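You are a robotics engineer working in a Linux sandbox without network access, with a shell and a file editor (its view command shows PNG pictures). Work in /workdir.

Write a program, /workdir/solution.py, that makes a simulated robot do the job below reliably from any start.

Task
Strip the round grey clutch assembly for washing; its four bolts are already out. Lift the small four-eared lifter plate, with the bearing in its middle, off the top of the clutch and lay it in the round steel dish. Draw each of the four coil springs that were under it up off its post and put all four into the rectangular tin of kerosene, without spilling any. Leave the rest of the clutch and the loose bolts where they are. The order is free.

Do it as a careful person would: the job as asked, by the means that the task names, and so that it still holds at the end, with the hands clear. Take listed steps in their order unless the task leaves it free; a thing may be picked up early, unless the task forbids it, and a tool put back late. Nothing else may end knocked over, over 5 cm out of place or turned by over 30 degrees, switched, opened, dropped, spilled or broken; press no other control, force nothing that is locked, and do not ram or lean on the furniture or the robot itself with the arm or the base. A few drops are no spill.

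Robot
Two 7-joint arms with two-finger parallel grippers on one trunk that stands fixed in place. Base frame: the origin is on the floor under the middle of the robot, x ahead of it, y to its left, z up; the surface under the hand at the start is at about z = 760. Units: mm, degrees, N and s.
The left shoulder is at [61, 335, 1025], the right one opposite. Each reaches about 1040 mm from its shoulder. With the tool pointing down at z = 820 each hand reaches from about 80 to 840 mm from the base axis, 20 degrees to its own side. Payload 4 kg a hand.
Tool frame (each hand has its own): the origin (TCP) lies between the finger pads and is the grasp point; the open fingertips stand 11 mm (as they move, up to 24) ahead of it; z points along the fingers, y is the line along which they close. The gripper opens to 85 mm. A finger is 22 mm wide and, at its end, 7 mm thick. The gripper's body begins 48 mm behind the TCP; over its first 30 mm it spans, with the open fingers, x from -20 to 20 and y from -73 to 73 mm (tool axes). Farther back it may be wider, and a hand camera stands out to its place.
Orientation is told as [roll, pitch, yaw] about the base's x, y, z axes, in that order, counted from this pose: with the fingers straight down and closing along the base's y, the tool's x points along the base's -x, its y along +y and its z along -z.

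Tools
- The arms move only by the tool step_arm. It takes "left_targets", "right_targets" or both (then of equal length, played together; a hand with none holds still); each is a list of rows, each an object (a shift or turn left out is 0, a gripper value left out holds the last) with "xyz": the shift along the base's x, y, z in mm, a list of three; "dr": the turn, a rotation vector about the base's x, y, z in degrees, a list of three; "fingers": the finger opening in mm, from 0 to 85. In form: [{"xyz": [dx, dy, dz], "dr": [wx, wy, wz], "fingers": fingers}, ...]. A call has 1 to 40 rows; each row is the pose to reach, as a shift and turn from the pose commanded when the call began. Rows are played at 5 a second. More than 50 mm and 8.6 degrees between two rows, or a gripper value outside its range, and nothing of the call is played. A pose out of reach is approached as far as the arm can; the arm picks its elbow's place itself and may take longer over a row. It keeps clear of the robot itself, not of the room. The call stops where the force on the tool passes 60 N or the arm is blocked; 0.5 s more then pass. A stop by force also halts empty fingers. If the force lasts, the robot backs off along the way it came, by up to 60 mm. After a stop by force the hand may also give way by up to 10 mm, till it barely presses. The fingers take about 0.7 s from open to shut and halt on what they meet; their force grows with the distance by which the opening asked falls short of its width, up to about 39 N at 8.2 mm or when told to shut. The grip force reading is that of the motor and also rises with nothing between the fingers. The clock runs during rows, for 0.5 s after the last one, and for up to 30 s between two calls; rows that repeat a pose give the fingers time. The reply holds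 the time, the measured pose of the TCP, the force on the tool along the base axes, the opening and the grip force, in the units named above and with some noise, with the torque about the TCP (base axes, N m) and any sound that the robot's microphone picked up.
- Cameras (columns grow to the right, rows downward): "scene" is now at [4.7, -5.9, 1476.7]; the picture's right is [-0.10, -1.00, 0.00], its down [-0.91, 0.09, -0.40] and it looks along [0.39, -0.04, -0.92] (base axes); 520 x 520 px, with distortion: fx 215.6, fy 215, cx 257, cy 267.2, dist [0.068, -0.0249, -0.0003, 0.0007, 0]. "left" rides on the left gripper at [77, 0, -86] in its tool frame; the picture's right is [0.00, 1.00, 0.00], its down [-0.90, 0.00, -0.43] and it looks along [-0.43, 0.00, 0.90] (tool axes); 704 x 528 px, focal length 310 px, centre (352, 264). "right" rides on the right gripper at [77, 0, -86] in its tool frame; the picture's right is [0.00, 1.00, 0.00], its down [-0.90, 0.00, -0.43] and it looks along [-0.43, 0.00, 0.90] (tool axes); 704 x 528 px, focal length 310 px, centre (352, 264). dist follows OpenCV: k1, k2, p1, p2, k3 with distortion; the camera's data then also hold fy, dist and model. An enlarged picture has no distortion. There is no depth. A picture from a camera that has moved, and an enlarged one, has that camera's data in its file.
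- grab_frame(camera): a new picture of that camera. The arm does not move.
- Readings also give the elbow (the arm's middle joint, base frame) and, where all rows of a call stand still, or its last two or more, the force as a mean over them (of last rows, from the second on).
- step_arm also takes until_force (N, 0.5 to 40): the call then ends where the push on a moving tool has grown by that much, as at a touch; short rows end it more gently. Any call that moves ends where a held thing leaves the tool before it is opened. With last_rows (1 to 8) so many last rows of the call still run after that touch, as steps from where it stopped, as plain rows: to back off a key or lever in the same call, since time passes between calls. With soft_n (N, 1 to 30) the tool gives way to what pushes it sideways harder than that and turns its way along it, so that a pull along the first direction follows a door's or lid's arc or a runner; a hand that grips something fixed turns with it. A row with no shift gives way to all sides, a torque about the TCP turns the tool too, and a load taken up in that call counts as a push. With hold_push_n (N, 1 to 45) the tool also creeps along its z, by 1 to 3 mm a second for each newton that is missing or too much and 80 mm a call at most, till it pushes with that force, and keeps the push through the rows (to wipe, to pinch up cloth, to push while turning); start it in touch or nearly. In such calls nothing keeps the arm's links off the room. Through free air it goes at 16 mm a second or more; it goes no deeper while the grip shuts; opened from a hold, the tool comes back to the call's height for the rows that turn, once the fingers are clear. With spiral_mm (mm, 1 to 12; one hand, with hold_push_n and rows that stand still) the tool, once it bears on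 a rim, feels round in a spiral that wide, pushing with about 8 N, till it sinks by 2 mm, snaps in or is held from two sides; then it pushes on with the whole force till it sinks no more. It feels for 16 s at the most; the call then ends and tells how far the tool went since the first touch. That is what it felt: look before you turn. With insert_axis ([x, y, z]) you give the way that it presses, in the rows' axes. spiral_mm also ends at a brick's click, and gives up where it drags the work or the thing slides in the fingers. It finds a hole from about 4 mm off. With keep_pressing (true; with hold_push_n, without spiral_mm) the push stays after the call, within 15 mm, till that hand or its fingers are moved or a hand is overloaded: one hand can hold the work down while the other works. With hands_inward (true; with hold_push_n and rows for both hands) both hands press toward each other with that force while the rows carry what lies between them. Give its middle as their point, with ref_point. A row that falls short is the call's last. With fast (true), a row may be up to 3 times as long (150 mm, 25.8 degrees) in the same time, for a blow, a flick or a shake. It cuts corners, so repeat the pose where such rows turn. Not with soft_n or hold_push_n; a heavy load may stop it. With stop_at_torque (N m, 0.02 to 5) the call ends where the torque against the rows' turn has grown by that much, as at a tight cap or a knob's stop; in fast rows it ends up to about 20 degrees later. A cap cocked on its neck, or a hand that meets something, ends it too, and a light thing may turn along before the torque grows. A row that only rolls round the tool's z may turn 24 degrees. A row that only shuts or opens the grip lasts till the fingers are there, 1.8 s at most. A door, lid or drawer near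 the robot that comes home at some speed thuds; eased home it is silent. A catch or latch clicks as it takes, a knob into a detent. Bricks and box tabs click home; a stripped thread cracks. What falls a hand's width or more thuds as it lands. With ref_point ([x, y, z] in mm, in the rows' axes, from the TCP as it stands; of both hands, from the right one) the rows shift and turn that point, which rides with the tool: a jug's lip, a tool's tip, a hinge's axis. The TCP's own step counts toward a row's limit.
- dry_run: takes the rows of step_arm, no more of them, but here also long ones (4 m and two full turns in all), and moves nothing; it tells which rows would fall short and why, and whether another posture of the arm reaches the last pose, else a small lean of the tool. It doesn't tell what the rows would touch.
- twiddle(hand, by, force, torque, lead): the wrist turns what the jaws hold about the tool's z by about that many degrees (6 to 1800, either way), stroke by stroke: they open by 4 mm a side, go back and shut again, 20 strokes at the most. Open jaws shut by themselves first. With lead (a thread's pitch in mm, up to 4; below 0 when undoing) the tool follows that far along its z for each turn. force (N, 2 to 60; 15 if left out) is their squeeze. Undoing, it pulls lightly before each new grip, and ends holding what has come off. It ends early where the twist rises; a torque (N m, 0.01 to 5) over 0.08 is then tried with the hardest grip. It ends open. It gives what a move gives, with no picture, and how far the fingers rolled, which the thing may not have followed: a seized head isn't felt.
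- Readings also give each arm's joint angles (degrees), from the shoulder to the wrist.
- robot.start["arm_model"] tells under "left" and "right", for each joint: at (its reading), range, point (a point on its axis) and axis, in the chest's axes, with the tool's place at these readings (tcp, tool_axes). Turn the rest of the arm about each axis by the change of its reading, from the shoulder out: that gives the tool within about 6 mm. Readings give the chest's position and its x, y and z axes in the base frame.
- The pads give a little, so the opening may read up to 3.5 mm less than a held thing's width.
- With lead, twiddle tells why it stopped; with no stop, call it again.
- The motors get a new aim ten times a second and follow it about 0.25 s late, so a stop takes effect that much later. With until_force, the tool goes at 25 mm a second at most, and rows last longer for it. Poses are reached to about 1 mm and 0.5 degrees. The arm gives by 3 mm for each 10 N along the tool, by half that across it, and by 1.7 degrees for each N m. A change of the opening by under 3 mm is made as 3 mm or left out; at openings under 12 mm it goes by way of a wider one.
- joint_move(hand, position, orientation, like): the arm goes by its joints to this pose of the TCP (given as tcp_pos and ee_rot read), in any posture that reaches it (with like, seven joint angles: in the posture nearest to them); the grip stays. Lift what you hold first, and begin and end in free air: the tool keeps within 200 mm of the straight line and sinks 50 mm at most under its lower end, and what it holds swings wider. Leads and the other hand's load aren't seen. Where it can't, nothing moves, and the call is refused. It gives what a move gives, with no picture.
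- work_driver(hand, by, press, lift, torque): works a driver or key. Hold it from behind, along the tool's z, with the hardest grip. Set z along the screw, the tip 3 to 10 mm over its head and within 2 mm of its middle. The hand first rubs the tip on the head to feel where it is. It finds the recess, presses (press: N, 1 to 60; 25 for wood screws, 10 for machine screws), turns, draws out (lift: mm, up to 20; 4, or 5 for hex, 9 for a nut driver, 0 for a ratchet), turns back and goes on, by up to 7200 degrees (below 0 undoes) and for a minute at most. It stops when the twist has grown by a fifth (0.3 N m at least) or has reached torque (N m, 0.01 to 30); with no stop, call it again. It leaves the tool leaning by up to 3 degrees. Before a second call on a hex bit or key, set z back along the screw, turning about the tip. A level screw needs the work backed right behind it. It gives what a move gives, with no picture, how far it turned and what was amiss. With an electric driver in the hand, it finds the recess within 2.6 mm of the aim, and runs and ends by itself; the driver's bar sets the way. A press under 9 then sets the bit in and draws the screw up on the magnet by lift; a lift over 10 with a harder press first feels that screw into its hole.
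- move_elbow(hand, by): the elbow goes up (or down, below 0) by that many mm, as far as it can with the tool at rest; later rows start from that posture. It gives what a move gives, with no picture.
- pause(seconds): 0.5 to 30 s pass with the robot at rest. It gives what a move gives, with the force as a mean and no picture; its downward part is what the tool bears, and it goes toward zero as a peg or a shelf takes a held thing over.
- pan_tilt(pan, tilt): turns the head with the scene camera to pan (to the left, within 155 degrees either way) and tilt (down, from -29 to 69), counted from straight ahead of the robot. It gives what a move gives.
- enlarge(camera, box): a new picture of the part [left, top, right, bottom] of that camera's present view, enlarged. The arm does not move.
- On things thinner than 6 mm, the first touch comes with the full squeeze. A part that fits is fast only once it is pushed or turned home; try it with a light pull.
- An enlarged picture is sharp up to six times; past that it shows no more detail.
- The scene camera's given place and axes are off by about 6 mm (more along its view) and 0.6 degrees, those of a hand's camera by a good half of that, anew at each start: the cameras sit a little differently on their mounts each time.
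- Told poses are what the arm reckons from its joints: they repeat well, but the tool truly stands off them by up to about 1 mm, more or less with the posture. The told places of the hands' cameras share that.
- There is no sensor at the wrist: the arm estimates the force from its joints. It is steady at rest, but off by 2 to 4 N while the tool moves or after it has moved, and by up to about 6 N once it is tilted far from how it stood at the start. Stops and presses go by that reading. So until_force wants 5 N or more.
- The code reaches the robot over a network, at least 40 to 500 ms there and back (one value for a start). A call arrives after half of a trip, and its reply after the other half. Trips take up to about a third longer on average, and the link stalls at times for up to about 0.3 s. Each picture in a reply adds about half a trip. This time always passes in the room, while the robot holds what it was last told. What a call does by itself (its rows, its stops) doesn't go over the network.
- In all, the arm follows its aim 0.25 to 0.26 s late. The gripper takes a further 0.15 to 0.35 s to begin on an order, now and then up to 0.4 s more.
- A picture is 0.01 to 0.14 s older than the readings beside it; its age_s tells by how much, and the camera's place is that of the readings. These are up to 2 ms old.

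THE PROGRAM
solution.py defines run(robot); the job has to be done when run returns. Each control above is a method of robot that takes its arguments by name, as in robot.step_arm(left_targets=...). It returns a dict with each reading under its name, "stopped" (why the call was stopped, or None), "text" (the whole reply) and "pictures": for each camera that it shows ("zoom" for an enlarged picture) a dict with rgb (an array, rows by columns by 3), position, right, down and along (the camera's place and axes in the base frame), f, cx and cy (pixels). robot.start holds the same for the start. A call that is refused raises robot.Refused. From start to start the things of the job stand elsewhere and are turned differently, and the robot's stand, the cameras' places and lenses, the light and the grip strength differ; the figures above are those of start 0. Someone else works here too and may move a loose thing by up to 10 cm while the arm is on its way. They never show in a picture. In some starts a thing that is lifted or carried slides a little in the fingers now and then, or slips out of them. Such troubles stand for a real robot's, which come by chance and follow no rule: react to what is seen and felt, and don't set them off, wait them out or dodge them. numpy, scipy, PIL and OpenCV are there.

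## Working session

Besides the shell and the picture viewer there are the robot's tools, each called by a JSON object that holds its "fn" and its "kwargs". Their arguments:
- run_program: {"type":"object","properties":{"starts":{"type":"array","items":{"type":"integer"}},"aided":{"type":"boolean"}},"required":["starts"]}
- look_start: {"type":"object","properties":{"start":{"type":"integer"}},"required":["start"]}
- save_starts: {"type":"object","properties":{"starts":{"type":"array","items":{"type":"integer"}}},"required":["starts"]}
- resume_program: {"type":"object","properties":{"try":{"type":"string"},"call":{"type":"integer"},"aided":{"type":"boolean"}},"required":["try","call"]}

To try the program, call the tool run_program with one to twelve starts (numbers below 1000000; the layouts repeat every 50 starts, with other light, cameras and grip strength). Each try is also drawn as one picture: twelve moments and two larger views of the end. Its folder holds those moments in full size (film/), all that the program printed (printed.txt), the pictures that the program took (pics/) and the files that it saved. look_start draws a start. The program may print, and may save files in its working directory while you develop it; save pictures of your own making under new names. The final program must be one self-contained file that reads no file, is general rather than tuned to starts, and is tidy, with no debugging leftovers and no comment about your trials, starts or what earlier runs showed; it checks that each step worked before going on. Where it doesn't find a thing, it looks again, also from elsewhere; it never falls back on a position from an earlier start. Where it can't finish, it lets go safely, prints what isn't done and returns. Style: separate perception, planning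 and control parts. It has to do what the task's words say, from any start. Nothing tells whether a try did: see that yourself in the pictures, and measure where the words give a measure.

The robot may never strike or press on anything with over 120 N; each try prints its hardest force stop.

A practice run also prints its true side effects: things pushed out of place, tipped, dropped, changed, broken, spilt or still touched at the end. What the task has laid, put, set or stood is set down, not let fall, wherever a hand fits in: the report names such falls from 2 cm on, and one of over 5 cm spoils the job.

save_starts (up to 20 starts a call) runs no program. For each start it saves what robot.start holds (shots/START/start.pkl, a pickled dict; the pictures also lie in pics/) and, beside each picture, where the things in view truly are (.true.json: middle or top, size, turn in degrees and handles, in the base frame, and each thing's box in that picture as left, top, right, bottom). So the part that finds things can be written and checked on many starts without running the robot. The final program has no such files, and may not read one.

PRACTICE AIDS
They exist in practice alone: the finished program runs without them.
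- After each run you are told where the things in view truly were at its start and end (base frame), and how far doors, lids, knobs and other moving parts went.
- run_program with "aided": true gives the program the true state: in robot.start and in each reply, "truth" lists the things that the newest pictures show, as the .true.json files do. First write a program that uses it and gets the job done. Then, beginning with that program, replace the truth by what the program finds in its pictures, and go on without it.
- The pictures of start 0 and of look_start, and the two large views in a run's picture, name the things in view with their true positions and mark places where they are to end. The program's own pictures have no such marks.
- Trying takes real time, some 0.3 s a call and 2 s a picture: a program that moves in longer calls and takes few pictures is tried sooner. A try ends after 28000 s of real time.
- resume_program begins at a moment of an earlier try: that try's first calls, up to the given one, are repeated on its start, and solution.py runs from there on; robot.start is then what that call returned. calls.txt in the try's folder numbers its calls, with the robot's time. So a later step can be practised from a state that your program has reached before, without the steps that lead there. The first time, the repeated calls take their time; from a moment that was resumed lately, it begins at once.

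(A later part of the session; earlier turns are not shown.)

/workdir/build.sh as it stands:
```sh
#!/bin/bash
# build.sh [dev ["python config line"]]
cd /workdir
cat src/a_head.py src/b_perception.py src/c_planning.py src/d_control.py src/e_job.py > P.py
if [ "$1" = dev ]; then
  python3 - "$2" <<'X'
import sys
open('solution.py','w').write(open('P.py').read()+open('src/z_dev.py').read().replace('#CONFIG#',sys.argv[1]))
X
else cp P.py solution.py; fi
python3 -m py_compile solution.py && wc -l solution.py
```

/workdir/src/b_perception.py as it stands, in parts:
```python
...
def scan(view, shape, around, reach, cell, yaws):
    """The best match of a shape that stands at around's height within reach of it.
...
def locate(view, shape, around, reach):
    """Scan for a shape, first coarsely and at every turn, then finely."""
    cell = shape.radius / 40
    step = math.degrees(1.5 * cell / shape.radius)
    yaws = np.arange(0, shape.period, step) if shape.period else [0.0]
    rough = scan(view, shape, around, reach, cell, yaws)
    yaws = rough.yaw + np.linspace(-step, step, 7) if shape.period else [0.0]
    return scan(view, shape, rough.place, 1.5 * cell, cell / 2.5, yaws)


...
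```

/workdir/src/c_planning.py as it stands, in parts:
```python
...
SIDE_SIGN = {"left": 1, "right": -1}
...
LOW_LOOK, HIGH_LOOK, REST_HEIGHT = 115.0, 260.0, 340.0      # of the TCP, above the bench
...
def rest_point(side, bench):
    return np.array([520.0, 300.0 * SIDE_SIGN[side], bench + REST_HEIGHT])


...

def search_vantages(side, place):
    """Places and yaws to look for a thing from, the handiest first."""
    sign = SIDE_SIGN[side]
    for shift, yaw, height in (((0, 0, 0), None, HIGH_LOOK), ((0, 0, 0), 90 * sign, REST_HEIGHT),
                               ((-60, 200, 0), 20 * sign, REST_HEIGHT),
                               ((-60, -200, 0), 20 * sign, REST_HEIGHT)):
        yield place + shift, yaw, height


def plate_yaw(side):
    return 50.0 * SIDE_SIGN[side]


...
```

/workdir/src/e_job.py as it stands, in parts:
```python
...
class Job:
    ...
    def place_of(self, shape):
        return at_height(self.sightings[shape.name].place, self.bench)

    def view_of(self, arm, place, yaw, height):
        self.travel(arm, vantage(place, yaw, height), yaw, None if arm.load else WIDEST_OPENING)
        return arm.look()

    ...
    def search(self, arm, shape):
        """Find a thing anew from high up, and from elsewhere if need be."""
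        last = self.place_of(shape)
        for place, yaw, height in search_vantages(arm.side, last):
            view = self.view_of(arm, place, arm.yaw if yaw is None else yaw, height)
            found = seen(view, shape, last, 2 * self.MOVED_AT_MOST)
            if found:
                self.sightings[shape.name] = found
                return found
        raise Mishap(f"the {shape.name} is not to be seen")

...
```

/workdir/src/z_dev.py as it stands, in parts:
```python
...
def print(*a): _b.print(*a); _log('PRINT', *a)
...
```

```bash
cd /workdir && cut -c1-190 runs/006_start8/log.txt | head -75; grep -c . runs/006_start2/log.txt; grep -n "lower\|set_fingers" runs/006_start2/log.txt | cut -c1-130
```

```text
1 run/work/survey/unfold l 6.9 [520.2, 300.1, 1100.1] [0.1, 0.2, -0.1] F [-0.5, 0.6, -1.7] w 85.3 j [-13, 23, -27, 70, 10, 89, 168] []
2 run/work/survey/unfold r 9.2 [520.0, -300.6, 1099.9] [0.1, 0.0, 0.0] F [-0.4, -1.3, 0.1] w 85.3 j [-9, 22, -20, 71, 7, 89, 170] []
3 grab_frame {'camera': 'left'} 0
    locate clutch (array([601.2,  57.2, 760. ]), 0.0, 0.92) t0.2
    locate dish (array([754.7, 784.2, 760. ]), 0.0, 0.49) t0.2
    locate tin (array([478.8, 320.6, 760. ]), 50.1, 0.97) t0.8
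4 grab_frame {'camera': 'right'} 1
    locate clutch (array([600.4,  48.3, 760. ]), 0.0, 0.86) t0.1
    locate dish (array([ 488.7, -214.7,  760. ]), 0.0, 0.8) t0.2
    locate tin (array([ 282.6, -125.1,  760. ]), 90.2, 0.46) t0.8
5 view_of/travel/glide r 12.9 [496.1, -214.0, 1019.8] [-0.1, 0.0, 0.0] F [0.1, -1.1, 1.1] w 85.3 j [0, 23, -22, 85, 9, 74, 157] []
6 grab_frame {'camera': 'right'} 2
    locate dish (array([ 488.7, -212.8,  760. ]), 0.0, 0.78) t0.2
7 view_of/travel/glide r 18.0 [586.2, 44.4, 959.9] [-0.2, 0.0, -140.2] F [-0.3, -1.3, -0.3] w 85.3 j [38, 52, 7, 41, -6, 88, 7] []
8 grab_frame {'camera': 'right'} 3
    locate clutch (array([596.4,  53. , 760. ]), 0.0, 0.85) t0.0
9 view_of/travel/glide r 19.3 [568.1, 29.7, 875.0] [0.2, -0.3, -139.7] F [-0.4, -0.8, 2.2] w 85.3 j [39, 51, 9, 58, -7, 71, 9] []
10 grab_frame {'camera': 'right'} 4
    locate clutch (array([597. ,  52.5, 760. ]), 0.0, 0.69) t0.1
11 view_of/travel/glide r 22.9 [621.1, 24.6, 875.0] [-0.1, 0.3, -50.0] F [0.2, -0.9, 0.9] w 85.3 j [28, 58, -11, 44, 10, 79, 94] []
12 grab_frame {'camera': 'right'} 5
    locate clutch (array([595.6,  47.4, 760. ]), 0.0, 0.78) t0.1
   ring [598.9  49.5 760.4] [ 3.81  0.21  2.23 -0.09 -0.02 -0.  ] 0.23
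    locate lifter plate (array([598.9,  49.5, 800.4]), 44.4, 0.74) t0.2
13 take/travel/glide r 24.1 [598.4, 48.9, 875.0] [0.2, -0.1, -45.8] F [-1.7, -2.5, 0.9] w 85.3 j [31, 57, -12, 46, 10, 77, 94] []
14 stow_plate/take/lower r 29.3 [599.0, 49.9, 802.5] [-0.1, 0.3, -45.8] F [-1.6, -1.6, 3.0] w 85.3 j [31, 62, -12, 50, 11, 69, 94] ['stopped in row 23 (right hand): the force on the tool cha
15 stow_plate/take/rise r 30.3 [599.2, 49.9, 814.4] [-0.1, 0.3, -45.8] F [-0.6, -1.0, -1.1] w 85.3 j [31, 61, -12, 50, 11, 70, 94] []
16 work/stow_plate/take/set_fingers r 32.4 [599.6, 49.5, 814.5] [-0.1, 0.3, -45.8] F [-0.2, -0.3, 2.7] w 70.5 j [30, 61, -12, 50, 11, 70, 94] []
17 stow_plate/take/rise r 33.8 [599.7, 49.8, 827.7] [-0.1, 0.3, -45.8] F [0.3, -1.0, -1.0] w 70.5 j [30, 60, -12, 49, 11, 72, 94] []
18 deliver/travel/rise r 35.0 [599.1, 49.1, 875.7] [-0.2, 0.3, -45.8] F [0.3, -1.0, -0.9] w 70.5 j [31, 58, -13, 45, 11, 78, 94] []
19 deliver/travel/glide r 38.0 [498.5, -223.2, 877.0] [0.1, -0.4, -45.8] F [0.1, -1.9, -1.3] w 70.5 j [3, 31, -15, 100, 10, 50, 111] []
20 grab_frame {'camera': 'right'} 6
    still_there dish (array([ 489.6, -210. ,  761.2]), 0.0, 0.82) t0.0
21 set_down/travel/glide r 38.9 [489.6, -210.0, 875.6] [0.2, 0.0, -45.8] F [0.9, -2.5, 0.2] w 70.5 j [5, 31, -16, 101, 10, 50, 109] []
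22 deliver/set_down/lower r 44.5 [490.5, -210.2, 790.4] [-0.1, 0.3, -45.8] F [-0.5, -2.7, 2.1] w 70.5 j [6, 40, -13, 105, 14, 37, 106] ['stopped in row 25 (right hand): the force on the tool
23 deliver/set_down/release/set_fingers r 45.9 [490.5, -210.2, 790.4] [-0.1, 0.3, -45.8] F [-0.1, -2.2, 1.6] w 85.3 j [6, 40, -13, 105, 14, 37, 106] []
24 deliver/set_down/rise r 47.7 [489.6, -210.1, 876.6] [-0.1, 0.3, -45.8] F [0.1, -1.4, -0.9] w 85.3 j [4, 31, -17, 100, 11, 50, 109] []
25 view_of/travel/glide r 48.7 [509.1, -229.4, 921.9] [0.0, 0.1, -45.8] F [-0.6, -1.0, 0.4] w 85.3 j [0, 29, -18, 94, 10, 59, 113] []
26 grab_frame {'camera': 'right'} 7
    locate dish (array([ 489.6, -210. ,  761.2]), 0.0, 0.8) t0.1
    locate lifter plate (array([ 489.6, -210.4,  775.2]), 44.4, 0.75) t0.3
27 rest/travel/glide r 50.9 [519.6, -300.5, 1100.9] [0.0, -0.1, -45.8] F [0.9, -1.4, 0.2] w 85.3 j [-8, 22, -19, 71, 7, 89, 125] []
28 view_of/travel/glide l 52.1 [485.9, 320.4, 1021.6] [0.1, 0.2, -0.1] F [0.0, -0.3, 0.3] w 85.3 j [-18, 20, -27, 89, 9, 73, 170] []
29 grab_frame {'camera': 'left'} 8
    locate tin (array([478.8, 320.6, 761.2]), 50.1, 0.97) t0.4
30 view_of/travel/glide l 55.0 [608.1, 66.4, 961.2] [0.2, -0.4, 62.7] F [-0.1, 0.7, -0.6] w 85.3 j [21, 46, -12, 54, 9, 81, 87] []
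31 grab_frame {'camera': 'left'} 9
    locate clutch (array([595.6,  53.7, 761.2]), 0.0, 0.98) t0.0
32 view_of/travel/glide l 56.5 [612.8, 86.7, 875.0] [-0.3, 0.1, 62.5] F [-2.2, 1.0, -2.6] w 85.3 j [18, 49, -12, 64, 10, 67, 88] []
33 grab_frame {'camera': 'left'} 10
    locate clutch (array([596.4,  55.1, 761.2]), 0.0, 0.97) t0.1
34 view_of/travel/glide l 59.9 [563.6, 72.7, 876.6] [0.2, 0.0, 152.5] F [0.5, 1.3, 0.1] w 85.3 j [32, 43, 10, 75, -8, 63, 6] []
35 grab_frame {'camera': 'left'} 11
    locate clutch (array([595.9,  47.5, 761.2]), 0.0, 0.97) t0.1
   ring [599.7  50.9 761.2] [-4.27 -3.59 -1.09  0.61  0.13  0.01] 0.32
    locate posts (array([599.7,  51.2, 761.2]), 45.1, 0.78) t0.1
36 take/travel/glide l 61.6 [581.2, 69.3, 876.2] [-0.1, -0.2, 153.3] F [-1.5, 0.9, 0.0] w 29.7 j [32, 45, 10, 70, -8, 65, 6] []
37 stow_springs/take/lower l 66.5 [581.2, 69.2, 814.9] [-0.1, 0.2, 153.3] F [-1.2, 0.6, 2.2] w 29.7 j [32, 50, 10, 74, -9, 57, 6] ['stopped in row 22 (left hand): the force on the tool chang
38 stow_springs/take/rise l 67.3 [581.2, 69.2, 816.1] [-0.1, 0.2, 153.3] F [-0.1, -1.5, -1.1] w 29.7 j [32, 49, 10, 74, -9, 57, 6] []
39 work/stow_springs/take/set_fingers l 68.9 [581.3, 69.1, 816.3] [-0.1, 0.2, 153.3] F [-0.2, -2.0, -1.2] w 15.7 j [32, 49, 10, 74, -9, 57, 6] []
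40 stow_springs/take/rise l 71.3 [581.6, 69.0, 851.5] [-0.1, 0.3, 153.3] F [-0.9, -0.3, -3.4] w 15.7 j [32, 47, 10, 72, -8, 61, 6] []
41 deliver/travel/rise l 72.5 [581.2, 68.9, 897.0] [-0.1, 0.2, 153.3] F [-2.1, 1.4, -2.5] w 15.7 j [32, 44, 10, 69, -7, 67, 5] []
42 deliver/travel/glide l 75.5 [465.3, 327.1, 896.8] [0.0, 0.3, 153.3] F [-0.1, 1.7, -2.3] w 15.7 j [8, 23, 10, 108, -5, 49, 32] []
43 grab_frame {'camera': 'left'} 12
    still_there tin (array([478.8, 317.3, 761.2]), 50.1, 0.9) t0.0
44 set_down/travel/glide l 76.4 [476.4, 347.9, 896.8] [0.3, -0.2, 153.3] F [-0.5, -0.6, -0.6] w 15.7 j [6, 25, 12, 105, -7, 51, 36] []
45 deliver/set_down/lower l 82.5 [476.1, 348.8, 808.9] [-0.5, -0.1, 153.3] F [-1.5, 0.7, 0.1] w 15.7 j [5, 34, 10, 111, -9, 36, 38] ['stopped in row 27 (left hand): the force on the tool cha
46 deliver/set_down/release/set_fingers l 83.8 [476.1, 348.8, 808.9] [-0.4, -0.1, 153.3] F [-1.2, 0.7, -0.3] w 30.0 j [5, 34, 10, 111, -9, 36, 38] []
47 deliver/set_down/rise l 85.4 [476.1, 348.7, 876.5] [-0.5, 0.0, 153.3] F [-0.3, 1.5, -2.4] w 30.0 j [6, 26, 11, 107, -6, 47, 35] []
48 view_of/travel/glide l 87.6 [566.7, 66.9, 875.7] [0.0, -0.4, 152.6] F [-1.7, 0.8, -1.8] w 85.3 j [32, 44, 10, 73, -8, 64, 6] []
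49 grab_frame {'camera': 'left'} 13
    locate clutch (array([599.2,  50.9, 761.2]), 0.0, 0.97) t0.1
   ring [599.4  51.  761.2] [-4.27 -3.59 -1.09  0.61  0.13  0.01] 0.18
    locate posts (array([599.4,  51.3, 761.2]), 45.1, 0.79) t0.1
50 take/travel/glide l 89.5 [618.0, 69.5, 876.4] [0.2, 0.4, 154.8] F [-0.3, 2.1, -1.9] w 30.5 j [29, 50, 10, 62, -9, 69, 6] []
136
32:18 stow_plate/take/lower r 30.9 [650.7, -0.9, 802.0] [0.0, 0.2, -45.0] F [0.7, 0.5, 0.5] w 85.2 j [26, 64, -10, 44, 9, 72, 102]
34:20 work/stow_plate/take/set_fingers r 34.2 [650.9, -1.7, 813.2] [0.0, -0.1, -45.0] F [-0.6, 0.1, -0.6] w 70.3 j [26, 64, -10, 4
41:26 deliver/set_down/lower r 47.8 [666.9, -313.4, 790.2] [0.0, -0.1, -45.0] F [2.1, -0.1, 1.0] w 70.0 j [-4, 55, -12, 68, 12, 58
42:27 deliver/set_down/release/set_fingers r 49.4 [666.9, -313.4, 790.2] [0.0, -0.1, -45.0] F [2.1, 0.0, 0.5] w 84.8 j [-4, 55, -1
64:41 stow_springs/take/lower l 73.9 [630.9, 18.5, 814.9] [0.2, -0.2, 151.5] F [-0.9, 0.0, 2.8] w 30.4 j [32, 59, 9, 54, -8, 68, 4
66:43 work/stow_springs/take/set_fingers l 76.6 [630.9, 18.6, 816.3] [0.2, -0.1, 151.5] F [0.1, 0.0, 0.1] w 15.6 j [32, 59, 9, 54,
73:49 deliver/set_down/lower l 91.5 [558.1, 321.2, 807.1] [0.0, 0.3, 151.5] F [1.2, -1.6, 2.7] w 15.6 j [6, 41, 8, 95, -7, 44, 34]
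74:50 deliver/set_down/release/set_fingers l 93.0 [558.3, 321.2, 807.1] [0.0, 0.3, 151.5] F [1.3, -1.7, 2.3] w 29.5 j [6, 41, 8, 9
82:55 stow_springs/take/lower l 105.6 [667.6, 18.3, 814.9] [-0.3, 0.0, 152.8] F [-0.2, 0.4, 2.3] w 30.0 j [29, 64, 7, 41, -6, 75, 
84:57 work/stow_springs/take/set_fingers l 108.2 [667.7, 18.0, 816.3] [-0.1, -0.2, 152.7] F [0.8, -0.5, 0.7] w 15.6 j [29, 64, 7, 
91:63 deliver/set_down/lower l 123.3 [575.6, 362.4, 807.5] [0.0, 0.0, 152.8] F [0.5, -1.0, 1.6] w 15.6 j [0, 43, 6, 90, -5, 47, 35
92:64 deliver/set_down/release/set_fingers l 124.8 [575.7, 362.4, 807.5] [0.0, 0.0, 152.8] F [0.7, -1.0, 1.3] w 29.5 j [0, 43, 6, 
100:69 stow_springs/take/lower l 136.5 [631.1, -18.4, 814.8] [0.1, 0.0, 148.6] F [1.7, 0.6, 1.4] w 30.0 j [33, 62, 4, 47, -4, 72, 
102:71 work/stow_springs/take/set_fingers l 139.2 [631.4, -18.5, 816.0] [0.1, 0.1, 148.6] F [1.9, 0.4, 0.4] w 15.6 j [33, 62, 4, 4
109:77 deliver/set_down/lower l 154.2 [599.6, 304.8, 809.2] [0.1, 0.2, 148.7] F [0.6, 1.2, 2.4] w 15.6 j [4, 45, 3, 85, -3, 50, 31
110:78 deliver/set_down/release/set_fingers l 155.7 [599.6, 304.8, 809.2] [0.1, 0.2, 148.7] F [0.4, 1.0, 1.9] w 29.5 j [4, 45, 3, 
118:83 stow_springs/take/lower l 166.7 [668.1, -18.0, 814.9] [0.0, 0.1, 150.1] F [0.5, 1.5, 3.3] w 30.0 j [31, 68, 4, 32, -4, 80, 
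120:85 work/stow_springs/take/set_fingers l 169.3 [667.8, -18.0, 816.7] [0.1, 0.2, 150.1] F [0.5, 1.8, 2.1] w 15.6 j [30, 68, 4, 3
127:91 deliver/set_down/lower l 184.8 [616.3, 345.9, 807.6] [-0.4, 0.1, 150.1] F [1.0, 0.8, 2.3] w 15.6 j [-1, 47, 2, 81, -1, 52, 
128:92 deliver/set_down/release/set_fingers l 186.4 [616.3, 345.9, 807.6] [-0.4, 0.1, 150.1] F [1.0, 0.8, 1.8] w 29.5 j [-1, 47, 2
```

View /workdir/runs/006_start8/film.png

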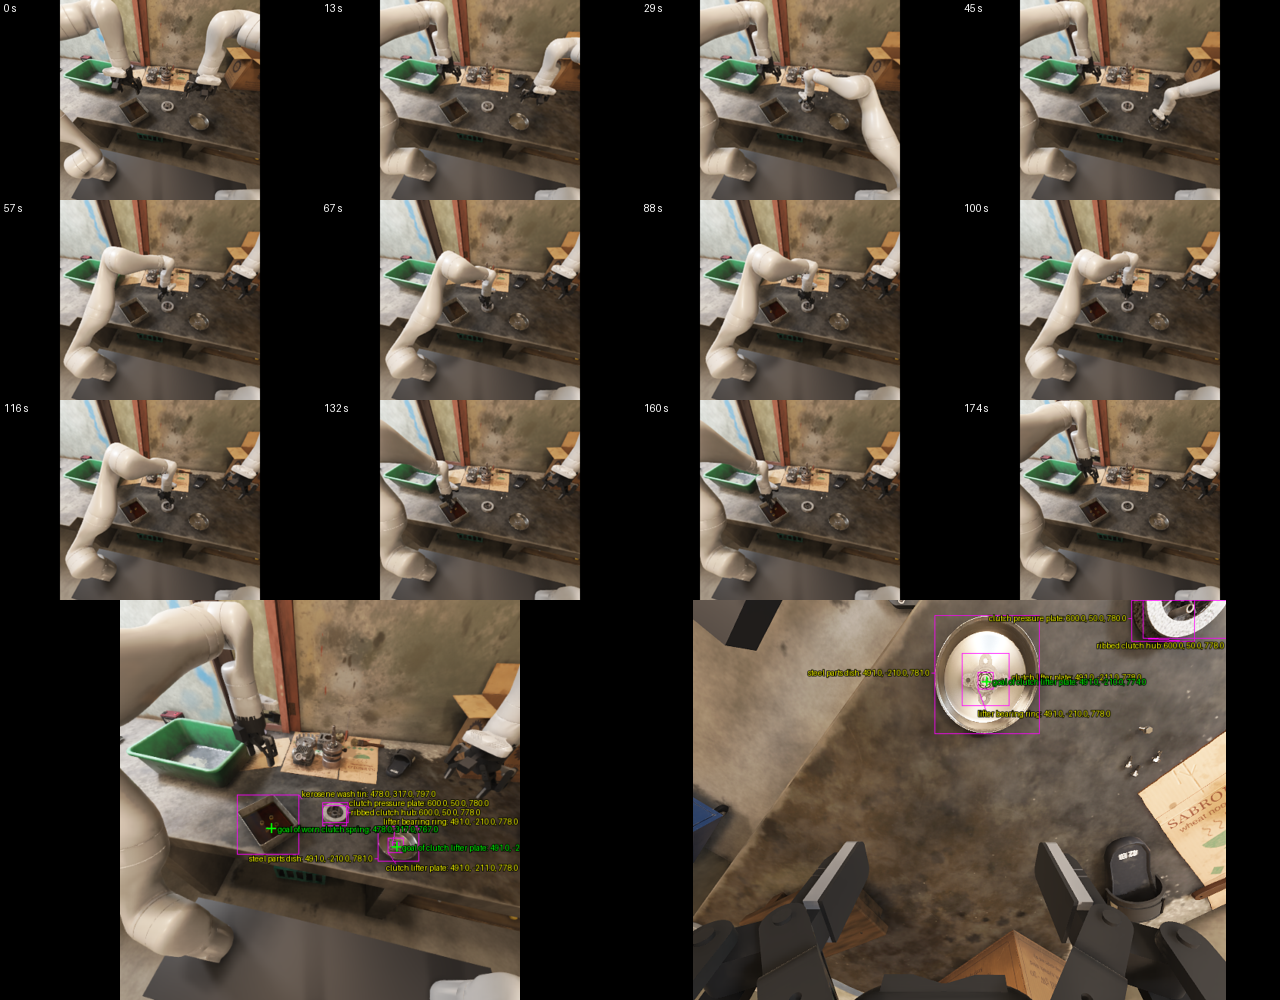

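```bash
cd /workdir && python3 - <<'E'
s=open('src/b_perception.py').read()
s=s.replace('''    return scan(view, shape, rough.place, 1.5 * cell, cell / 2.5, yaws)
''','''    fine = scan(view, shape, rough.place, 1.5 * cell, cell / 2.5, yaws)
    return fine._replace(score=max(fine.score, rough.score))
''')
open('src/b_perception.py','w').write(s)
s=open('src/c_planning.py').read()
s=s.replace("np.array([520.0, 300.0 * SIDE_SIGN[side]","np.array([540.0, 290.0 * SIDE_SIGN[side]")
open('src/c_planning.py','w').write(s)
s=open('src/e_job.py').read()
s=s.replace('''        last = self.place_of(shape)
        for place, yaw, height in search_vantages(arm.side, last):
            view = self.view_of(arm, place, arm.yaw if yaw is None else yaw, height)
''','''        last = self.place_of(shape)
        for place, yaw, height in search_vantages(arm.side, last, arm.yaw):
            view = self.view_of(arm, place, yaw, height)
''')
open('src/e_job.py','w').write(s)
s=open('src/c_planning.py').read()
a=s.index("def search_vantages");b=s.index("def plate_yaw")
s=s[:a]+'''def search_vantages(side, place, yaw):
    """Places, yaws and heights to look for a thing from, the handiest first."""
    sign = SIDE_SIGN[side]
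    return [(place, sign * max(sign * yaw, 45), HIGH_LOOK), (place, 100 * sign, REST_HEIGHT),
            (place + (-60, 150, 0), 30 * sign, REST_HEIGHT),
            (place + (-60, -150, 0), 30 * sign, REST_HEIGHT)]


'''+s[b:]
open('src/c_planning.py','w').write(s)
E
./build.sh dev
cat > stats.py <<'E'
import sys,glob,re,collections,numpy as np
D=collections.defaultdict(list)
for pat in sys.argv[1:]:
  for f in sorted(glob.glob(f'runs/{pat}*/log.txt')):
    who=''
    for l in open(f):
        m=re.match(r'\d+ (\S+) [lr] ',l)
        if m: who=m.group(1)
        m=re.match(r'\s+(locate|still_there) ([a-z ]+) (None|\(array.*, ([-\d.]+)\)) t',l)
        if m: D[m.group(1)+' '+m.group(2)+(' survey' if 'unfold' in who else '')].append((float(m.group(4)) if m.group(4) else 0,f))
        m=re.match(r'\s+ring .* ([\d.]+|inf)$',l)
        if m: D['ring'].append((float(m.group(1)),f))
for k,v in D.items():
    v.sort();s=np.array([x[0] for x in v]);print(f'{k:28s}',len(v),'low',s[:5],'med',np.median(s),'high',s[-3:],v[0][1].split('/')[1])
    if 'survey' in k: print('      ',np.histogram(s,np.arange(.3,1.01,.05))[0])
E
```

```text
877 solution.py
```

{"fn": "run_program", "kwargs": {"starts": [50,51,52,53,54,55,56,57,58,59,60,61]}}

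```text
start 50: the program ran to its end; ended at 174 s after 96 calls; force stops 0; side effects: none; picture: runs/007_start50/film.png
truly, at the start (base frame, mm): clutch lifter plate middle [600.0, -1.0, 804.0], turned -90.0 degrees; parts dish top [596.0, -445.0, 774.0], turned 0.0 degrees; worn clutch spring middle [618.0, -19.0, 785.0], turned -90.0 degrees; kerosene wash tin middle [455.0, 219.0, 797.0], turned -12.0 degrees; worn clutch spring middle [618.0, 18.0, 785.0], turned -90.0 degrees; worn clutch spring middle [582.0, 18.0, 785.0], turned -90.0 degrees; worn clutch spring middle [582.0, -19.0, 785.0], turned -90.0 degrees; lifter bearing ring middle [600.0, 0.0, 804.0], turned to 0.0 degrees (shut 0.0, open 360.0); ribbed clutch hub middle [600.0, 0.0, 778.0], turned -90.0 degrees; clutch pressure plate middle [600.0, 0.0, 780.0], turned -90.0 degrees
truly, at the end (base frame, mm): clutch lifter plate middle [594.0, -447.0, 778.0], turned -90.0 degrees; parts dish top [596.0, -445.0, 774.0], turned 0.0 degrees; kerosene wash tin middle [455.0, 219.0, 797.0], turned -12.0 degrees; lifter bearing ring middle [594.0, -446.0, 778.0], turned to 0.0 degrees (shut 0.0, open 360.0); steel parts dish middle [596.0, -445.0, 781.0], turned 0.0 degrees; clutch bolt middle [740.0, -119.0, 771.0], turned -90.0 degrees; clutch bolt middle [778.0, -164.0, 765.0], turned -5.0 degrees; ribbed clutch hub middle [600.0, 0.0, 778.0], turned -90.0 degrees; clutch bolt middle [803.0, -164.0, 765.0], turned 57.0 degrees; clutch pressure plate middle [600.0, 0.0, 780.0], turned -90.0 degrees
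truly, parts that move: lifter bearing ring turns from 0 (shut) to 360 (open) degrees: 0 at the start, 0 to 0 on the way, 0 at the end; main bearing ring turns from 0 (shut) to 360 (open) degrees: 0 at the start, 0 to 0 on the way, 0 at the end; connecting rod turns from 0 (shut) to 360 (open) degrees: 0 at the start, 0 to 0 on the way, 0 at the end; lower bearing ring turns from 0 (shut) to 360 (open) degrees: 0 at the start, 0 to 0 on the way, 0 at the end
Done: the lifter plate lies in the dish and the springs are in the tin.
clock 173.7 calls 96

start 51: the program ran to its end; ended at 210 s after 96 calls; force stops 0; side effects: none; picture: runs/007_start51/film.png
truly, at the start (base frame, mm): clutch lifter plate middle [650.0, -51.0, 804.0], turned -90.0 degrees; parts dish top [747.0, -420.0, 774.0], turned -141.0 degrees; worn clutch spring middle [668.0, -69.0, 785.0], turned -90.0 degrees; kerosene wash tin middle [618.0, 293.0, 797.0], turned 150.0 degrees; worn clutch spring middle [668.0, -32.0, 785.0], turned -90.0 degrees; worn clutch spring middle [632.0, -32.0, 785.0], turned -90.0 degrees; worn clutch spring middle [632.0, -69.0, 785.0], turned -90.0 degrees; lifter bearing ring middle [650.0, -50.0, 804.0], turned to 0.0 degrees (shut 0.0, open 360.0); ribbed clutch hub middle [650.0, -50.0, 778.0], turned -90.0 degrees; clutch pressure plate middle [650.0, -50.0, 780.0], turned -90.0 degrees
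truly, at the end (base frame, mm): clutch lifter plate middle [746.0, -421.0, 778.0], turned -90.0 degrees; parts dish top [747.0, -420.0, 774.0], turned -141.0 degrees; kerosene wash tin middle [618.0, 293.0, 797.0], turned 150.0 degrees; lifter bearing ring middle [746.0, -420.0, 778.0], turned to -0.0 degrees (shut 0.0, open 360.0); steel parts dish middle [747.0, -420.0, 781.0], turned -141.0 degrees; ribbed clutch hub middle [650.0, -50.0, 778.0], turned -90.0 degrees; clutch pressure plate middle [650.0, -50.0, 780.0], turned -90.0 degrees; clutch bolt middle [790.0, -169.0, 771.0], turned -90.0 degrees; clutch bolt middle [828.0, -214.0, 765.0], turned -5.0 degrees
truly, parts that move: lifter bearing ring turns from 0 (shut) to 360 (open) degrees: 0 at the start, 0 to 0 on the way, -0 at the end; left carton flap turns from 0 (shut) to 200 (open) degrees: 183.1 at the start, 183.1 to 183.1 on the way, 183.1 at the end; main bearing ring turns from 0 (shut) to 360 (open) degrees: 0 at the start, 0 to 0 on the way, 0 at the end; connecting rod turns from 0 (shut) to 360 (open) degrees: 0 at the start, 0 to 0 on the way, 0 at the end
Done: the lifter plate lies in the dish and the springs are in the tin.
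clock 210.0 calls 96

start 52: the program ran to its end; ended at 187 s after 96 calls; force stops 0; side effects: none; picture: runs/007_start52/film.png
truly, at the start (base frame, mm): clutch lifter plate middle [650.0, -1.0, 804.0], turned -90.0 degrees; parts dish top [667.0, -313.0, 774.0], turned 146.0 degrees; worn clutch spring middle [668.0, -19.0, 785.0], turned -90.0 degrees; kerosene wash tin middle [589.0, 334.0, 797.0], turned -22.0 degrees; worn clutch spring middle [668.0, 18.0, 785.0], turned -90.0 degrees; worn clutch spring middle [632.0, 18.0, 785.0], turned -90.0 degrees; worn clutch spring middle [632.0, -19.0, 785.0], turned -90.0 degrees; lifter bearing ring middle [650.0, 0.0, 804.0], turned to 0.0 degrees (shut 0.0, open 360.0); ribbed clutch hub middle [650.0, 0.0, 778.0], turned -90.0 degrees; steel parts dish middle [667.0, -313.0, 781.0], turned 146.0 degrees; clutch pressure plate middle [650.0, 0.0, 780.0], turned -90.0 degrees
truly, at the end (base frame, mm): clutch lifter plate middle [666.0, -313.0, 778.0], turned -90.0 degrees; parts dish top [667.0, -313.0, 774.0], turned 146.0 degrees; kerosene wash tin middle [589.0, 334.0, 797.0], turned -22.0 degrees; lifter bearing ring middle [666.0, -312.0, 778.0], turned to -0.0 degrees (shut 0.0, open 360.0); steel parts dish middle [667.0, -313.0, 781.0], turned 146.0 degrees; clutch bolt middle [790.0, -119.0, 771.0], turned -90.0 degrees; ribbed clutch hub middle [650.0, -1.0, 778.0], turned -90.0 degrees
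truly, parts that move: lifter bearing ring turns from 0 (shut) to 360 (open) degrees: 0 at the start, 0 to 0 on the way, -0 at the end; main bearing ring turns from 0 (shut) to 360 (open) degrees: 0 at the start, 0 to 0 on the way, 0 at the end; connecting rod turns from 0 (shut) to 360 (open) degrees: 0 at the start, 0 to 0 on the way, 0 at the end
Done: the lifter plate lies in the dish and the springs are in the tin.
clock 186.5 calls 96

start 53: the program ran to its end; ended at 169 s after 96 calls; force stops 0; side effects: none; picture: runs/007_start53/film.png
truly, at the start (base frame, mm): clutch lifter plate middle [650.0, 49.0, 804.0], turned -90.0 degrees; parts dish top [593.0, -316.0, 774.0], turned 113.0 degrees; worn clutch spring middle [668.0, 31.0, 785.0], turned -90.0 degrees; kerosene wash tin middle [615.0, 320.0, 797.0], turned 74.0 degrees; worn clutch spring middle [632.0, 68.0, 785.0], turned -90.0 degrees; worn clutch spring middle [632.0, 31.0, 785.0], turned -90.0 degrees; lifter bearing ring middle [650.0, 50.0, 804.0], turned to 0.0 degrees (shut 0.0, open 360.0); ribbed clutch hub middle [650.0, 50.0, 778.0], turned -90.0 degrees; clutch pressure plate middle [650.0, 50.0, 780.0], turned -90.0 degrees; steel parts dish middle [593.0, -316.0, 781.0], turned 113.0 degrees
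truly, at the end (base frame, mm): clutch lifter plate middle [593.0, -317.0, 778.0], turned -90.0 degrees; parts dish top [593.0, -316.0, 774.0], turned 113.0 degrees; kerosene wash tin middle [615.0, 320.0, 797.0], turned 74.0 degrees; lifter bearing ring middle [593.0, -316.0, 778.0], turned to 0.0 degrees (shut 0.0, open 360.0); steel parts dish middle [593.0, -316.0, 781.0], turned 113.0 degrees; ribbed clutch hub middle [650.0, 50.0, 778.0], turned -90.0 degrees; clutch pressure plate middle [650.0, 50.0, 780.0], turned -90.0 degrees
truly, parts that move: lifter bearing ring turns from 0 (shut) to 360 (open) degrees: 0 at the start, 0 to 0 on the way, 0 at the end; main bearing ring turns from 0 (shut) to 360 (open) degrees: 0 at the start, 0 to 0 on the way, 0 at the end; connecting rod turns from 0 (shut) to 360 (open) degrees: 0 at the start, 0 to 0 on the way, 0 at the end
Done: the lifter plate lies in the dish and the springs are in the tin.
clock 169.3 calls 96

start 54: the program ran to its end; ended at 200 s after 100 calls; force stops 0; side effects: none; picture: runs/007_start54/film.png
truly, at the start (base frame, mm): clutch lifter plate middle [550.0, 49.0, 804.0], turned -90.0 degrees; parts dish top [653.0, -257.0, 774.0], turned -130.0 degrees; worn clutch spring middle [568.0, 31.0, 785.0], turned -90.0 degrees; kerosene wash tin middle [596.0, 307.0, 797.0], turned 176.0 degrees; worn clutch spring middle [568.0, 68.0, 785.0], turned -90.0 degrees; worn clutch spring middle [532.0, 68.0, 785.0], turned -90.0 degrees; worn clutch spring middle [532.0, 32.0, 785.0], turned -90.0 degrees; lifter bearing ring middle [550.0, 50.0, 804.0], turned to 0.0 degrees (shut 0.0, open 360.0); ribbed clutch hub middle [550.0, 50.0, 778.0], turned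 -90.0 degrees; clutch pressure plate middle [550.0, 50.0, 780.0], turned -90.0 degrees; clutch bolt middle [690.0, -69.0, 771.0], turned -90.0 degrees; steel parts dish middle [653.0, -257.0, 781.0], turned -130.0 degrees
truly, at the end (base frame, mm): clutch lifter plate middle [653.0, -257.0, 778.0], turned -90.0 degrees; parts dish top [653.0, -257.0, 774.0], turned -130.0 degrees; kerosene wash tin middle [596.0, 307.0, 797.0], turned 176.0 degrees; lifter bearing ring middle [653.0, -256.0, 778.0], turned to -0.0 degrees (shut 0.0, open 360.0); steel parts dish middle [653.0, -257.0, 781.0], turned -130.0 degrees; ribbed clutch hub middle [550.0, 49.0, 778.0], turned -90.0 degrees; clutch pressure plate middle [550.0, 49.0, 780.0], turned -90.0 degrees; clutch bolt middle [690.0, -69.0, 771.0], turned -90.0 degrees; clutch bolt middle [728.0, -114.0, 765.0], turned -5.0 degrees; clutch bolt middle [753.0, -114.0, 765.0], turned 57.0 degrees
truly, parts that move: lifter bearing ring turns from 0 (shut) to 360 (open) degrees: 0 at the start, 0 to 0 on the way, -0 at the end; main bearing ring turns from 0 (shut) to 360 (open) degrees: 0 at the start, 0 to 0 on the way, 0 at the end; connecting rod turns from 0 (shut) to 360 (open) degrees: 0 at the start, 0 to 0 on the way, 0 at the end
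Done: the lifter plate lies in the dish and the springs are in the tin.
clock 199.9 calls 100

start 55: the program ran to its end; ended at 169 s after 92 calls; force stops 0; side effects: none; picture: runs/007_start55/film.png
truly, at the start (base frame, mm): clutch lifter plate middle [600.0, -1.0, 804.0], turned -90.0 degrees; parts dish top [515.0, -155.0, 774.0], turned 2.0 degrees; worn clutch spring middle [618.0, -19.0, 785.0], turned -90.0 degrees; kerosene wash tin middle [530.0, 317.0, 797.0], turned -131.0 degrees; worn clutch spring middle [618.0, 18.0, 785.0], turned -90.0 degrees; worn clutch spring middle [582.0, 18.0, 785.0], turned -90.0 degrees; worn clutch spring middle [582.0, -19.0, 785.0], turned -90.0 degrees; steel parts dish middle [515.0, -155.0, 781.0], turned 2.0 degrees; lifter bearing ring middle [600.0, 0.0, 804.0], turned to 0.0 degrees (shut 0.0, open 360.0); ribbed clutch hub middle [600.0, 0.0, 778.0], turned -90.0 degrees; clutch pressure plate middle [600.0, 0.0, 780.0], turned -90.0 degrees
truly, at the end (base frame, mm): clutch lifter plate middle [515.0, -156.0, 778.0], turned -90.0 degrees; parts dish top [515.0, -155.0, 774.0], turned 2.0 degrees; kerosene wash tin middle [530.0, 317.0, 797.0], turned -131.0 degrees; lifter bearing ring middle [515.0, -155.0, 778.0], turned to 0.0 degrees (shut 0.0, open 360.0); steel parts dish middle [515.0, -155.0, 781.0], turned 2.0 degrees; clutch bolt middle [740.0, -119.0, 771.0], turned -90.0 degrees; clutch bolt middle [778.0, -164.0, 765.0], turned -5.0 degrees; ribbed clutch hub middle [600.0, 0.0, 778.0], turned -90.0 degrees; clutch bolt middle [803.0, -164.0, 765.0], turned 57.0 degrees; clutch pressure plate middle [600.0, 0.0, 780.0], turned -90.0 degrees
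truly, parts that move: lifter bearing ring turns from 0 (shut) to 360 (open) degrees: 0 at the start, 0 to 0 on the way, 0 at the end; main bearing ring turns from 0 (shut) to 360 (open) degrees: 0 at the start, 0 to 0 on the way, 0 at the end; connecting rod turns from 0 (shut) to 360 (open) degrees: 0 at the start, 0 to 0 on the way, 0 at the end
Done: the lifter plate lies in the dish and the springs are in the tin.
clock 168.8 calls 92

start 56: the program ran to its end; ended at 65 s after 42 calls; force stops 0; side effects: lifter was dropped, not set down; picture: runs/007_start56/film.png
truly, at the start (base frame, mm): clutch lifter plate middle [550.0, -51.0, 804.0], turned -90.0 degrees; parts dish top [425.0, -406.0, 774.0], turned -175.0 degrees; worn clutch spring middle [568.0, -69.0, 785.0], turned -90.0 degrees; kerosene wash tin middle [467.0, 185.0, 797.0], turned 9.0 degrees; worn clutch spring middle [568.0, -32.0, 785.0], turned -90.0 degrees; worn clutch spring middle [532.0, -32.0, 785.0], turned -90.0 degrees; worn clutch spring middle [532.0, -68.0, 785.0], turned -90.0 degrees; lifter bearing ring middle [550.0, -50.0, 804.0], turned to 0.0 degrees (shut 0.0, open 360.0); ribbed clutch hub middle [550.0, -50.0, 778.0], turned -90.0 degrees; clutch pressure plate middle [550.0, -50.0, 780.0], turned -90.0 degrees; steel parts dish middle [425.0, -406.0, 781.0], turned -175.0 degrees
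truly, at the end (base frame, mm): clutch lifter plate middle [553.0, -54.0, 804.0], turned -89.0 degrees; parts dish top [425.0, -406.0, 774.0], turned -175.0 degrees; worn clutch spring middle [568.0, -68.0, 785.0], turned -90.0 degrees; kerosene wash tin middle [467.0, 185.0, 797.0], turned 9.0 degrees; worn clutch spring middle [532.0, -32.0, 785.0], turned -90.0 degrees; worn clutch spring middle [532.0, -68.0, 785.0], turned -90.0 degrees; steel parts dish middle [425.0, -406.0, 781.0], turned -175.0 degrees; lifter bearing ring middle [553.0, -53.0, 804.0], turned to -0.0 degrees (shut 0.0, open 360.0); clutch bolt middle [728.0, -214.0, 765.0], turned -5.0 degrees; ribbed clutch hub middle [550.0, -50.0, 778.0], turned -90.0 degrees; clutch pressure plate middle [550.0, -50.0, 780.0], turned -90.0 degrees
truly, parts that move: lifter bearing ring turns from 0 (shut) to 360 (open) degrees: 0 at the start, 0 to 0 on the way, -0 at the end; main bearing ring turns from 0 (shut) to 360 (open) degrees: 0 at the start, 0 to 0 on the way, 0 at the end; connecting rod turns from 0 (shut) to 360 (open) degrees: 0 at the start, 0 to 0 on the way, 0 at the end
21 stow_plate/take/rise [550.7, -50.6, 827.8] ['stopped in row 4 (right hand): the held thing left the tool; the comma']
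Trying again: the right hand was held back.
Trying again: the part slipped out of the fingers.
Not done: the lifter plate isn't in the dish.
Not done: 0 of 4 springs are in the tin.
clock 64.8 calls 42

start 57: the program ran to its end; ended at 197 s after 110 calls; force stops 0; side effects: none; picture: runs/007_start57/film.png
truly, at the start (base frame, mm): clutch lifter plate middle [550.0, -1.0, 804.0], turned -90.0 degrees; parts dish top [401.0, -215.0, 774.0], turned 169.0 degrees; worn clutch spring middle [568.0, -18.0, 785.0], turned -90.0 degrees; kerosene wash tin middle [513.0, 186.0, 797.0], turned 89.0 degrees; worn clutch spring middle [568.0, 18.0, 785.0], turned -90.0 degrees; worn clutch spring middle [532.0, 18.0, 785.0], turned -90.0 degrees; worn clutch spring middle [532.0, -18.0, 785.0], turned -90.0 degrees; lifter bearing ring middle [550.0, 0.0, 804.0], turned to 0.0 degrees (shut 0.0, open 360.0); ribbed clutch hub middle [550.0, 0.0, 778.0], turned -90.0 degrees; clutch pressure plate middle [550.0, 0.0, 780.0], turned -90.0 degrees; steel parts dish middle [401.0, -215.0, 781.0], turned 169.0 degrees
truly, at the end (base frame, mm): clutch lifter plate middle [399.0, -216.0, 778.0], turned -90.0 degrees; parts dish top [401.0, -215.0, 774.0], turned 169.0 degrees; kerosene wash tin middle [513.0, 186.0, 797.0], turned 89.0 degrees; lifter bearing ring middle [399.0, -215.0, 778.0], turned to 0.0 degrees (shut 0.0, open 360.0); steel parts dish middle [401.0, -215.0, 781.0], turned 169.0 degrees; clutch bolt middle [690.0, -119.0, 771.0], turned -90.0 degrees; clutch bolt middle [728.0, -163.0, 765.0], turned -5.0 degrees; clutch bolt middle [753.0, -164.0, 765.0], turned 57.0 degrees; clutch bolt middle [756.0, -123.0,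 765.0], turned 35.0 degrees; ribbed clutch hub middle [550.0, 0.0, 778.0], turned -90.0 degrees; clutch pressure plate middle [550.0, 0.0, 780.0], turned -90.0 degrees
truly, parts that move: lifter bearing ring turns from 0 (shut) to 360 (open) degrees: 0 at the start, 0 to 0 on the way, 0 at the end; main bearing ring turns from 0 (shut) to 360 (open) degrees: 0 at the start, 0 to 0 on the way, 0 at the end
58 stow_springs/take/rise [567.6, 18.9, 837.1] ['stopped in row 6 (left hand): the held thing left the tool; the comman']
Trying again: the part slipped out of the fingers.
Done: the lifter plate lies in the dish and the springs are in the tin.
clock 196.9 calls 110

start 58: the program ran to its end; ended at 173 s after 96 calls; force stops 0; side effects: none; picture: runs/007_start58/film.png
truly, at the start (base frame, mm): clutch lifter plate middle [600.0, 49.0, 804.0], turned -90.0 degrees; parts dish top [491.0, -210.0, 774.0], turned 59.0 degrees; worn clutch spring middle [618.0, 32.0, 785.0], turned -90.0 degrees; kerosene wash tin middle [478.0, 317.0, 797.0], turned -130.0 degrees; worn clutch spring middle [618.0, 68.0, 785.0], turned -90.0 degrees; worn clutch spring middle [582.0, 68.0, 785.0], turned -90.0 degrees; worn clutch spring middle [582.0, 32.0, 785.0], turned -90.0 degrees; steel parts dish middle [491.0, -210.0, 781.0], turned 59.0 degrees; lifter bearing ring middle [600.0, 50.0, 804.0], turned to 0.0 degrees (shut 0.0, open 360.0); ribbed clutch hub middle [600.0, 50.0, 778.0], turned -90.0 degrees; clutch bolt middle [740.0, -69.0, 771.0], turned -90.0 degrees; clutch pressure plate middle [600.0, 50.0, 780.0], turned -90.0 degrees; clutch bolt middle [778.0, -113.0, 765.0], turned -5.0 degrees; clutch bolt middle [803.0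, -114.0, 765.0], turned 57.0 degrees; clutch bolt middle [806.0, -73.0, 765.0], turned 35.0 degrees
truly, at the end (base frame, mm): clutch lifter plate middle [490.0, -209.0, 778.0], turned -90.0 degrees; parts dish top [491.0, -210.0, 774.0], turned 59.0 degrees; kerosene wash tin middle [478.0, 317.0, 797.0], turned -130.0 degrees; lifter bearing ring middle [490.0, -208.0, 778.0], turned to 0.0 degrees (shut 0.0, open 360.0); steel parts dish middle [491.0, -210.0, 781.0], turned 59.0 degrees; ribbed clutch hub middle [599.0, 49.0, 778.0], turned -90.0 degrees; clutch pressure plate middle [599.0, 49.0, 780.0], turned -90.0 degrees; clutch bolt middle [740.0, -69.0, 771.0], turned -90.0 degrees; clutch bolt middle [778.0, -113.0, 765.0], turned -5.0 degrees
truly, parts that move: lifter bearing ring turns from 0 (shut) to 360 (open) degrees: 0 at the start, 0 to 0 on the way, 0 at the end; main bearing ring turns from 0 (shut) to 360 (open) degrees: 0 at the start, 0 to 0 on the way, 0 at the end; connecting rod turns from 0 (shut) to 360 (open) degrees: 0 at the start, 0 to 0 on the way, 0 at the end
Done: the lifter plate lies in the dish and the springs are in the tin.
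clock 173.3 calls 96

start 59: the program ran to its end; ended at 183 s after 92 calls; force stops 0; side effects: none; picture: runs/007_start59/film.png
truly, at the start (base frame, mm): clutch lifter plate middle [600.0, -51.0, 804.0], turned -90.0 degrees; parts dish top [433.0, -307.0, 774.0], turned -110.0 degrees; worn clutch spring middle [618.0, -68.0, 785.0], turned -90.0 degrees; kerosene wash tin middle [545.0, 263.0, 797.0], turned 46.0 degrees; worn clutch spring middle [618.0, -32.0, 785.0], turned -90.0 degrees; worn clutch spring middle [582.0, -32.0, 785.0], turned -90.0 degrees; worn clutch spring middle [582.0, -68.0, 785.0], turned -90.0 degrees; steel parts dish middle [433.0, -307.0, 781.0], turned -110.0 degrees; lifter bearing ring middle [600.0, -50.0, 804.0], turned to 0.0 degrees (shut 0.0, open 360.0); ribbed clutch hub middle [600.0, -50.0, 778.0], turned -90.0 degrees; clutch pressure plate middle [600.0, -50.0, 780.0], turned -90.0 degrees
truly, at the end (base frame, mm): clutch lifter plate middle [432.0, -307.0, 778.0], turned -89.0 degrees; parts dish top [433.0, -307.0, 774.0], turned -109.0 degrees; kerosene wash tin middle [545.0, 263.0, 797.0], turned 46.0 degrees; lifter bearing ring middle [432.0, -306.0, 778.0], turned to -0.0 degrees (shut 0.0, open 360.0); steel parts dish middle [433.0, -307.0, 781.0], turned -109.0 degrees; clutch bolt middle [740.0, -169.0, 771.0], turned -90.0 degrees; ribbed clutch hub middle [600.0, -50.0, 778.0], turned -90.0 degrees; clutch pressure plate middle [600.0, -50.0, 780.0], turned -90.0 degrees; clutch bolt middle [778.0, -213.0, 765.0], turned -5.0 degrees; clutch bolt middle [803.0, -214.0, 765.0], turned 57.0 degrees; clutch bolt middle [806.0, -173.0, 765.0], turned 35.0 degrees
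truly, parts that move: lifter bearing ring turns from 0 (shut) to 360 (open) degrees: 0 at the start, 0 to 0 on the way, -0 at the end; main bearing ring turns from 0 (shut) to 360 (open) degrees: 0 at the start, 0 to 0 on the way, 0 at the end; connecting rod turns from 0 (shut) to 360 (open) degrees: 0 at the start, 0 to 0 on the way, 0 at the end
Done: the lifter plate lies in the dish and the springs are in the tin.
clock 182.5 calls 92

start 60: the program ran to its end; ended at 176 s after 92 calls; force stops 0; side effects: none; picture: runs/007_start60/film.png
truly, at the start (base frame, mm): clutch lifter plate middle [650.0, 49.0, 804.0], turned -90.0 degrees; parts dish top [730.0, -415.0, 774.0], turned 166.0 degrees; kerosene wash tin middle [643.0, 398.0, 797.0], turned -85.0 degrees; worn clutch spring middle [668.0, 68.0, 785.0], turned -90.0 degrees; worn clutch spring middle [632.0, 68.0, 785.0], turned -90.0 degrees; worn clutch spring middle [632.0, 31.0, 785.0], turned -90.0 degrees; lifter bearing ring middle [650.0, 50.0, 804.0], turned to 0.0 degrees (shut 0.0, open 360.0); ribbed clutch hub middle [650.0, 50.0, 778.0], turned -90.0 degrees; clutch pressure plate middle [650.0, 50.0, 780.0], turned -90.0 degrees; clutch bolt middle [790.0, -69.0, 771.0], turned -90.0 degrees
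truly, at the end (base frame, mm): clutch lifter plate middle [730.0, -416.0, 778.0], turned -90.0 degrees; parts dish top [730.0, -415.0, 774.0], turned 166.0 degrees; kerosene wash tin middle [643.0, 398.0, 797.0], turned -85.0 degrees; lifter bearing ring middle [730.0, -415.0, 778.0], turned to -0.0 degrees (shut 0.0, open 360.0); steel parts dish middle [730.0, -415.0, 781.0], turned 166.0 degrees; ribbed clutch hub middle [650.0, 49.0, 778.0], turned -90.0 degrees; clutch pressure plate middle [650.0, 49.0, 780.0], turned -90.0 degrees
truly, parts that move: lifter bearing ring turns from 0 (shut) to 360 (open) degrees: 0 at the start, 0 to 0 on the way, -0 at the end; main bearing ring turns from 0 (shut) to 360 (open) degrees: 0 at the start, 0 to 0 on the way, 0 at the end; connecting rod turns from 0 (shut) to 360 (open) degrees: 0 at the start, 0 to 0 on the way, 0 at the end; lower bearing ring turns from 0 (shut) to 360 (open) degrees: 0 at the start, 0 to 0 on the way, 0 at the end
Done: the lifter plate lies in the dish and the springs are in the tin.
clock 176.1 calls 92

start 61: the program ran to its end; ended at 195 s after 106 calls; force stops 0; side effects: none; picture: runs/007_start61/film.png
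truly, at the start (base frame, mm): clutch lifter plate middle [550.0, 49.0, 804.0], turned -90.0 degrees; parts dish top [545.0, -141.0, 774.0], turned -99.0 degrees; worn clutch spring middle [568.0, 31.0, 785.0], turned -90.0 degrees; kerosene wash tin middle [482.0, 366.0, 797.0], turned 27.0 degrees; worn clutch spring middle [568.0, 68.0, 785.0], turned -90.0 degrees; worn clutch spring middle [532.0, 68.0, 785.0], turned -90.0 degrees; worn clutch spring middle [532.0, 32.0, 785.0], turned -90.0 degrees; lifter bearing ring middle [550.0, 50.0, 804.0], turned to 0.0 degrees (shut 0.0, open 360.0); steel parts dish middle [545.0, -141.0, 781.0], turned -99.0 degrees; ribbed clutch hub middle [550.0, 50.0, 778.0], turned -90.0 degrees; clutch pressure plate middle [550.0, 50.0, 780.0], turned -90.0 degrees; clutch bolt middle [690.0, -69.0, 771.0], turned -90.0 degrees; clutch bolt middle [728.0, -114.0, 765.0], turned -5.0 degrees; clutch bolt middle [753.0, -114.0, 765.0], turned 57.0 degrees; clutch bolt middle [756.0, -73.0, 765.0], turned 35.0 degrees
truly, at the end (base frame, mm): clutch lifter plate middle [543.0, -144.0, 778.0], turned -92.0 degrees; parts dish top [545.0, -141.0, 774.0], turned -99.0 degrees; kerosene wash tin middle [482.0, 366.0, 797.0], turned 27.0 degrees; lifter bearing ring middle [543.0, -143.0, 778.0], turned to -0.5 degrees (shut 0.0, open 360.0); steel parts dish middle [545.0, -141.0, 781.0], turned -99.0 degrees; ribbed clutch hub middle [550.0, 50.0, 778.0], turned -90.0 degrees; clutch pressure plate middle [550.0, 50.0, 780.0], turned -90.0 degrees; clutch bolt middle [690.0, -69.0, 771.0], turned -90.0 degrees; clutch bolt middle [728.0, -114.0, 765.0], turned -5.0 degrees; clutch bolt middle [753.0, -114.0, 765.0], turned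 57.0 degrees
truly, parts that move: lifter bearing ring turns from 0 (shut) to 360 (open) degrees: 0 at the start, -0.5 to 0 on the way, -0.5 at the end; main bearing ring turns from 0 (shut) to 360 (open) degrees: 0 at the start, 0 to 0 on the way, 0 at the end; connecting rod turns from 0 (shut) to 360 (open) degrees: 0 at the start, 0 to 0 on the way, 0 at the end
82 stow_springs/take/rise [568.2, 31.5, 834.4] ['stopped in row 5 (left hand): the held thing left the tool; the comman']
Trying again: the part slipped out of the fingers.
Done: the lifter plate lies in the dish and the springs are in the tin.
clock 195.1 calls 106
```

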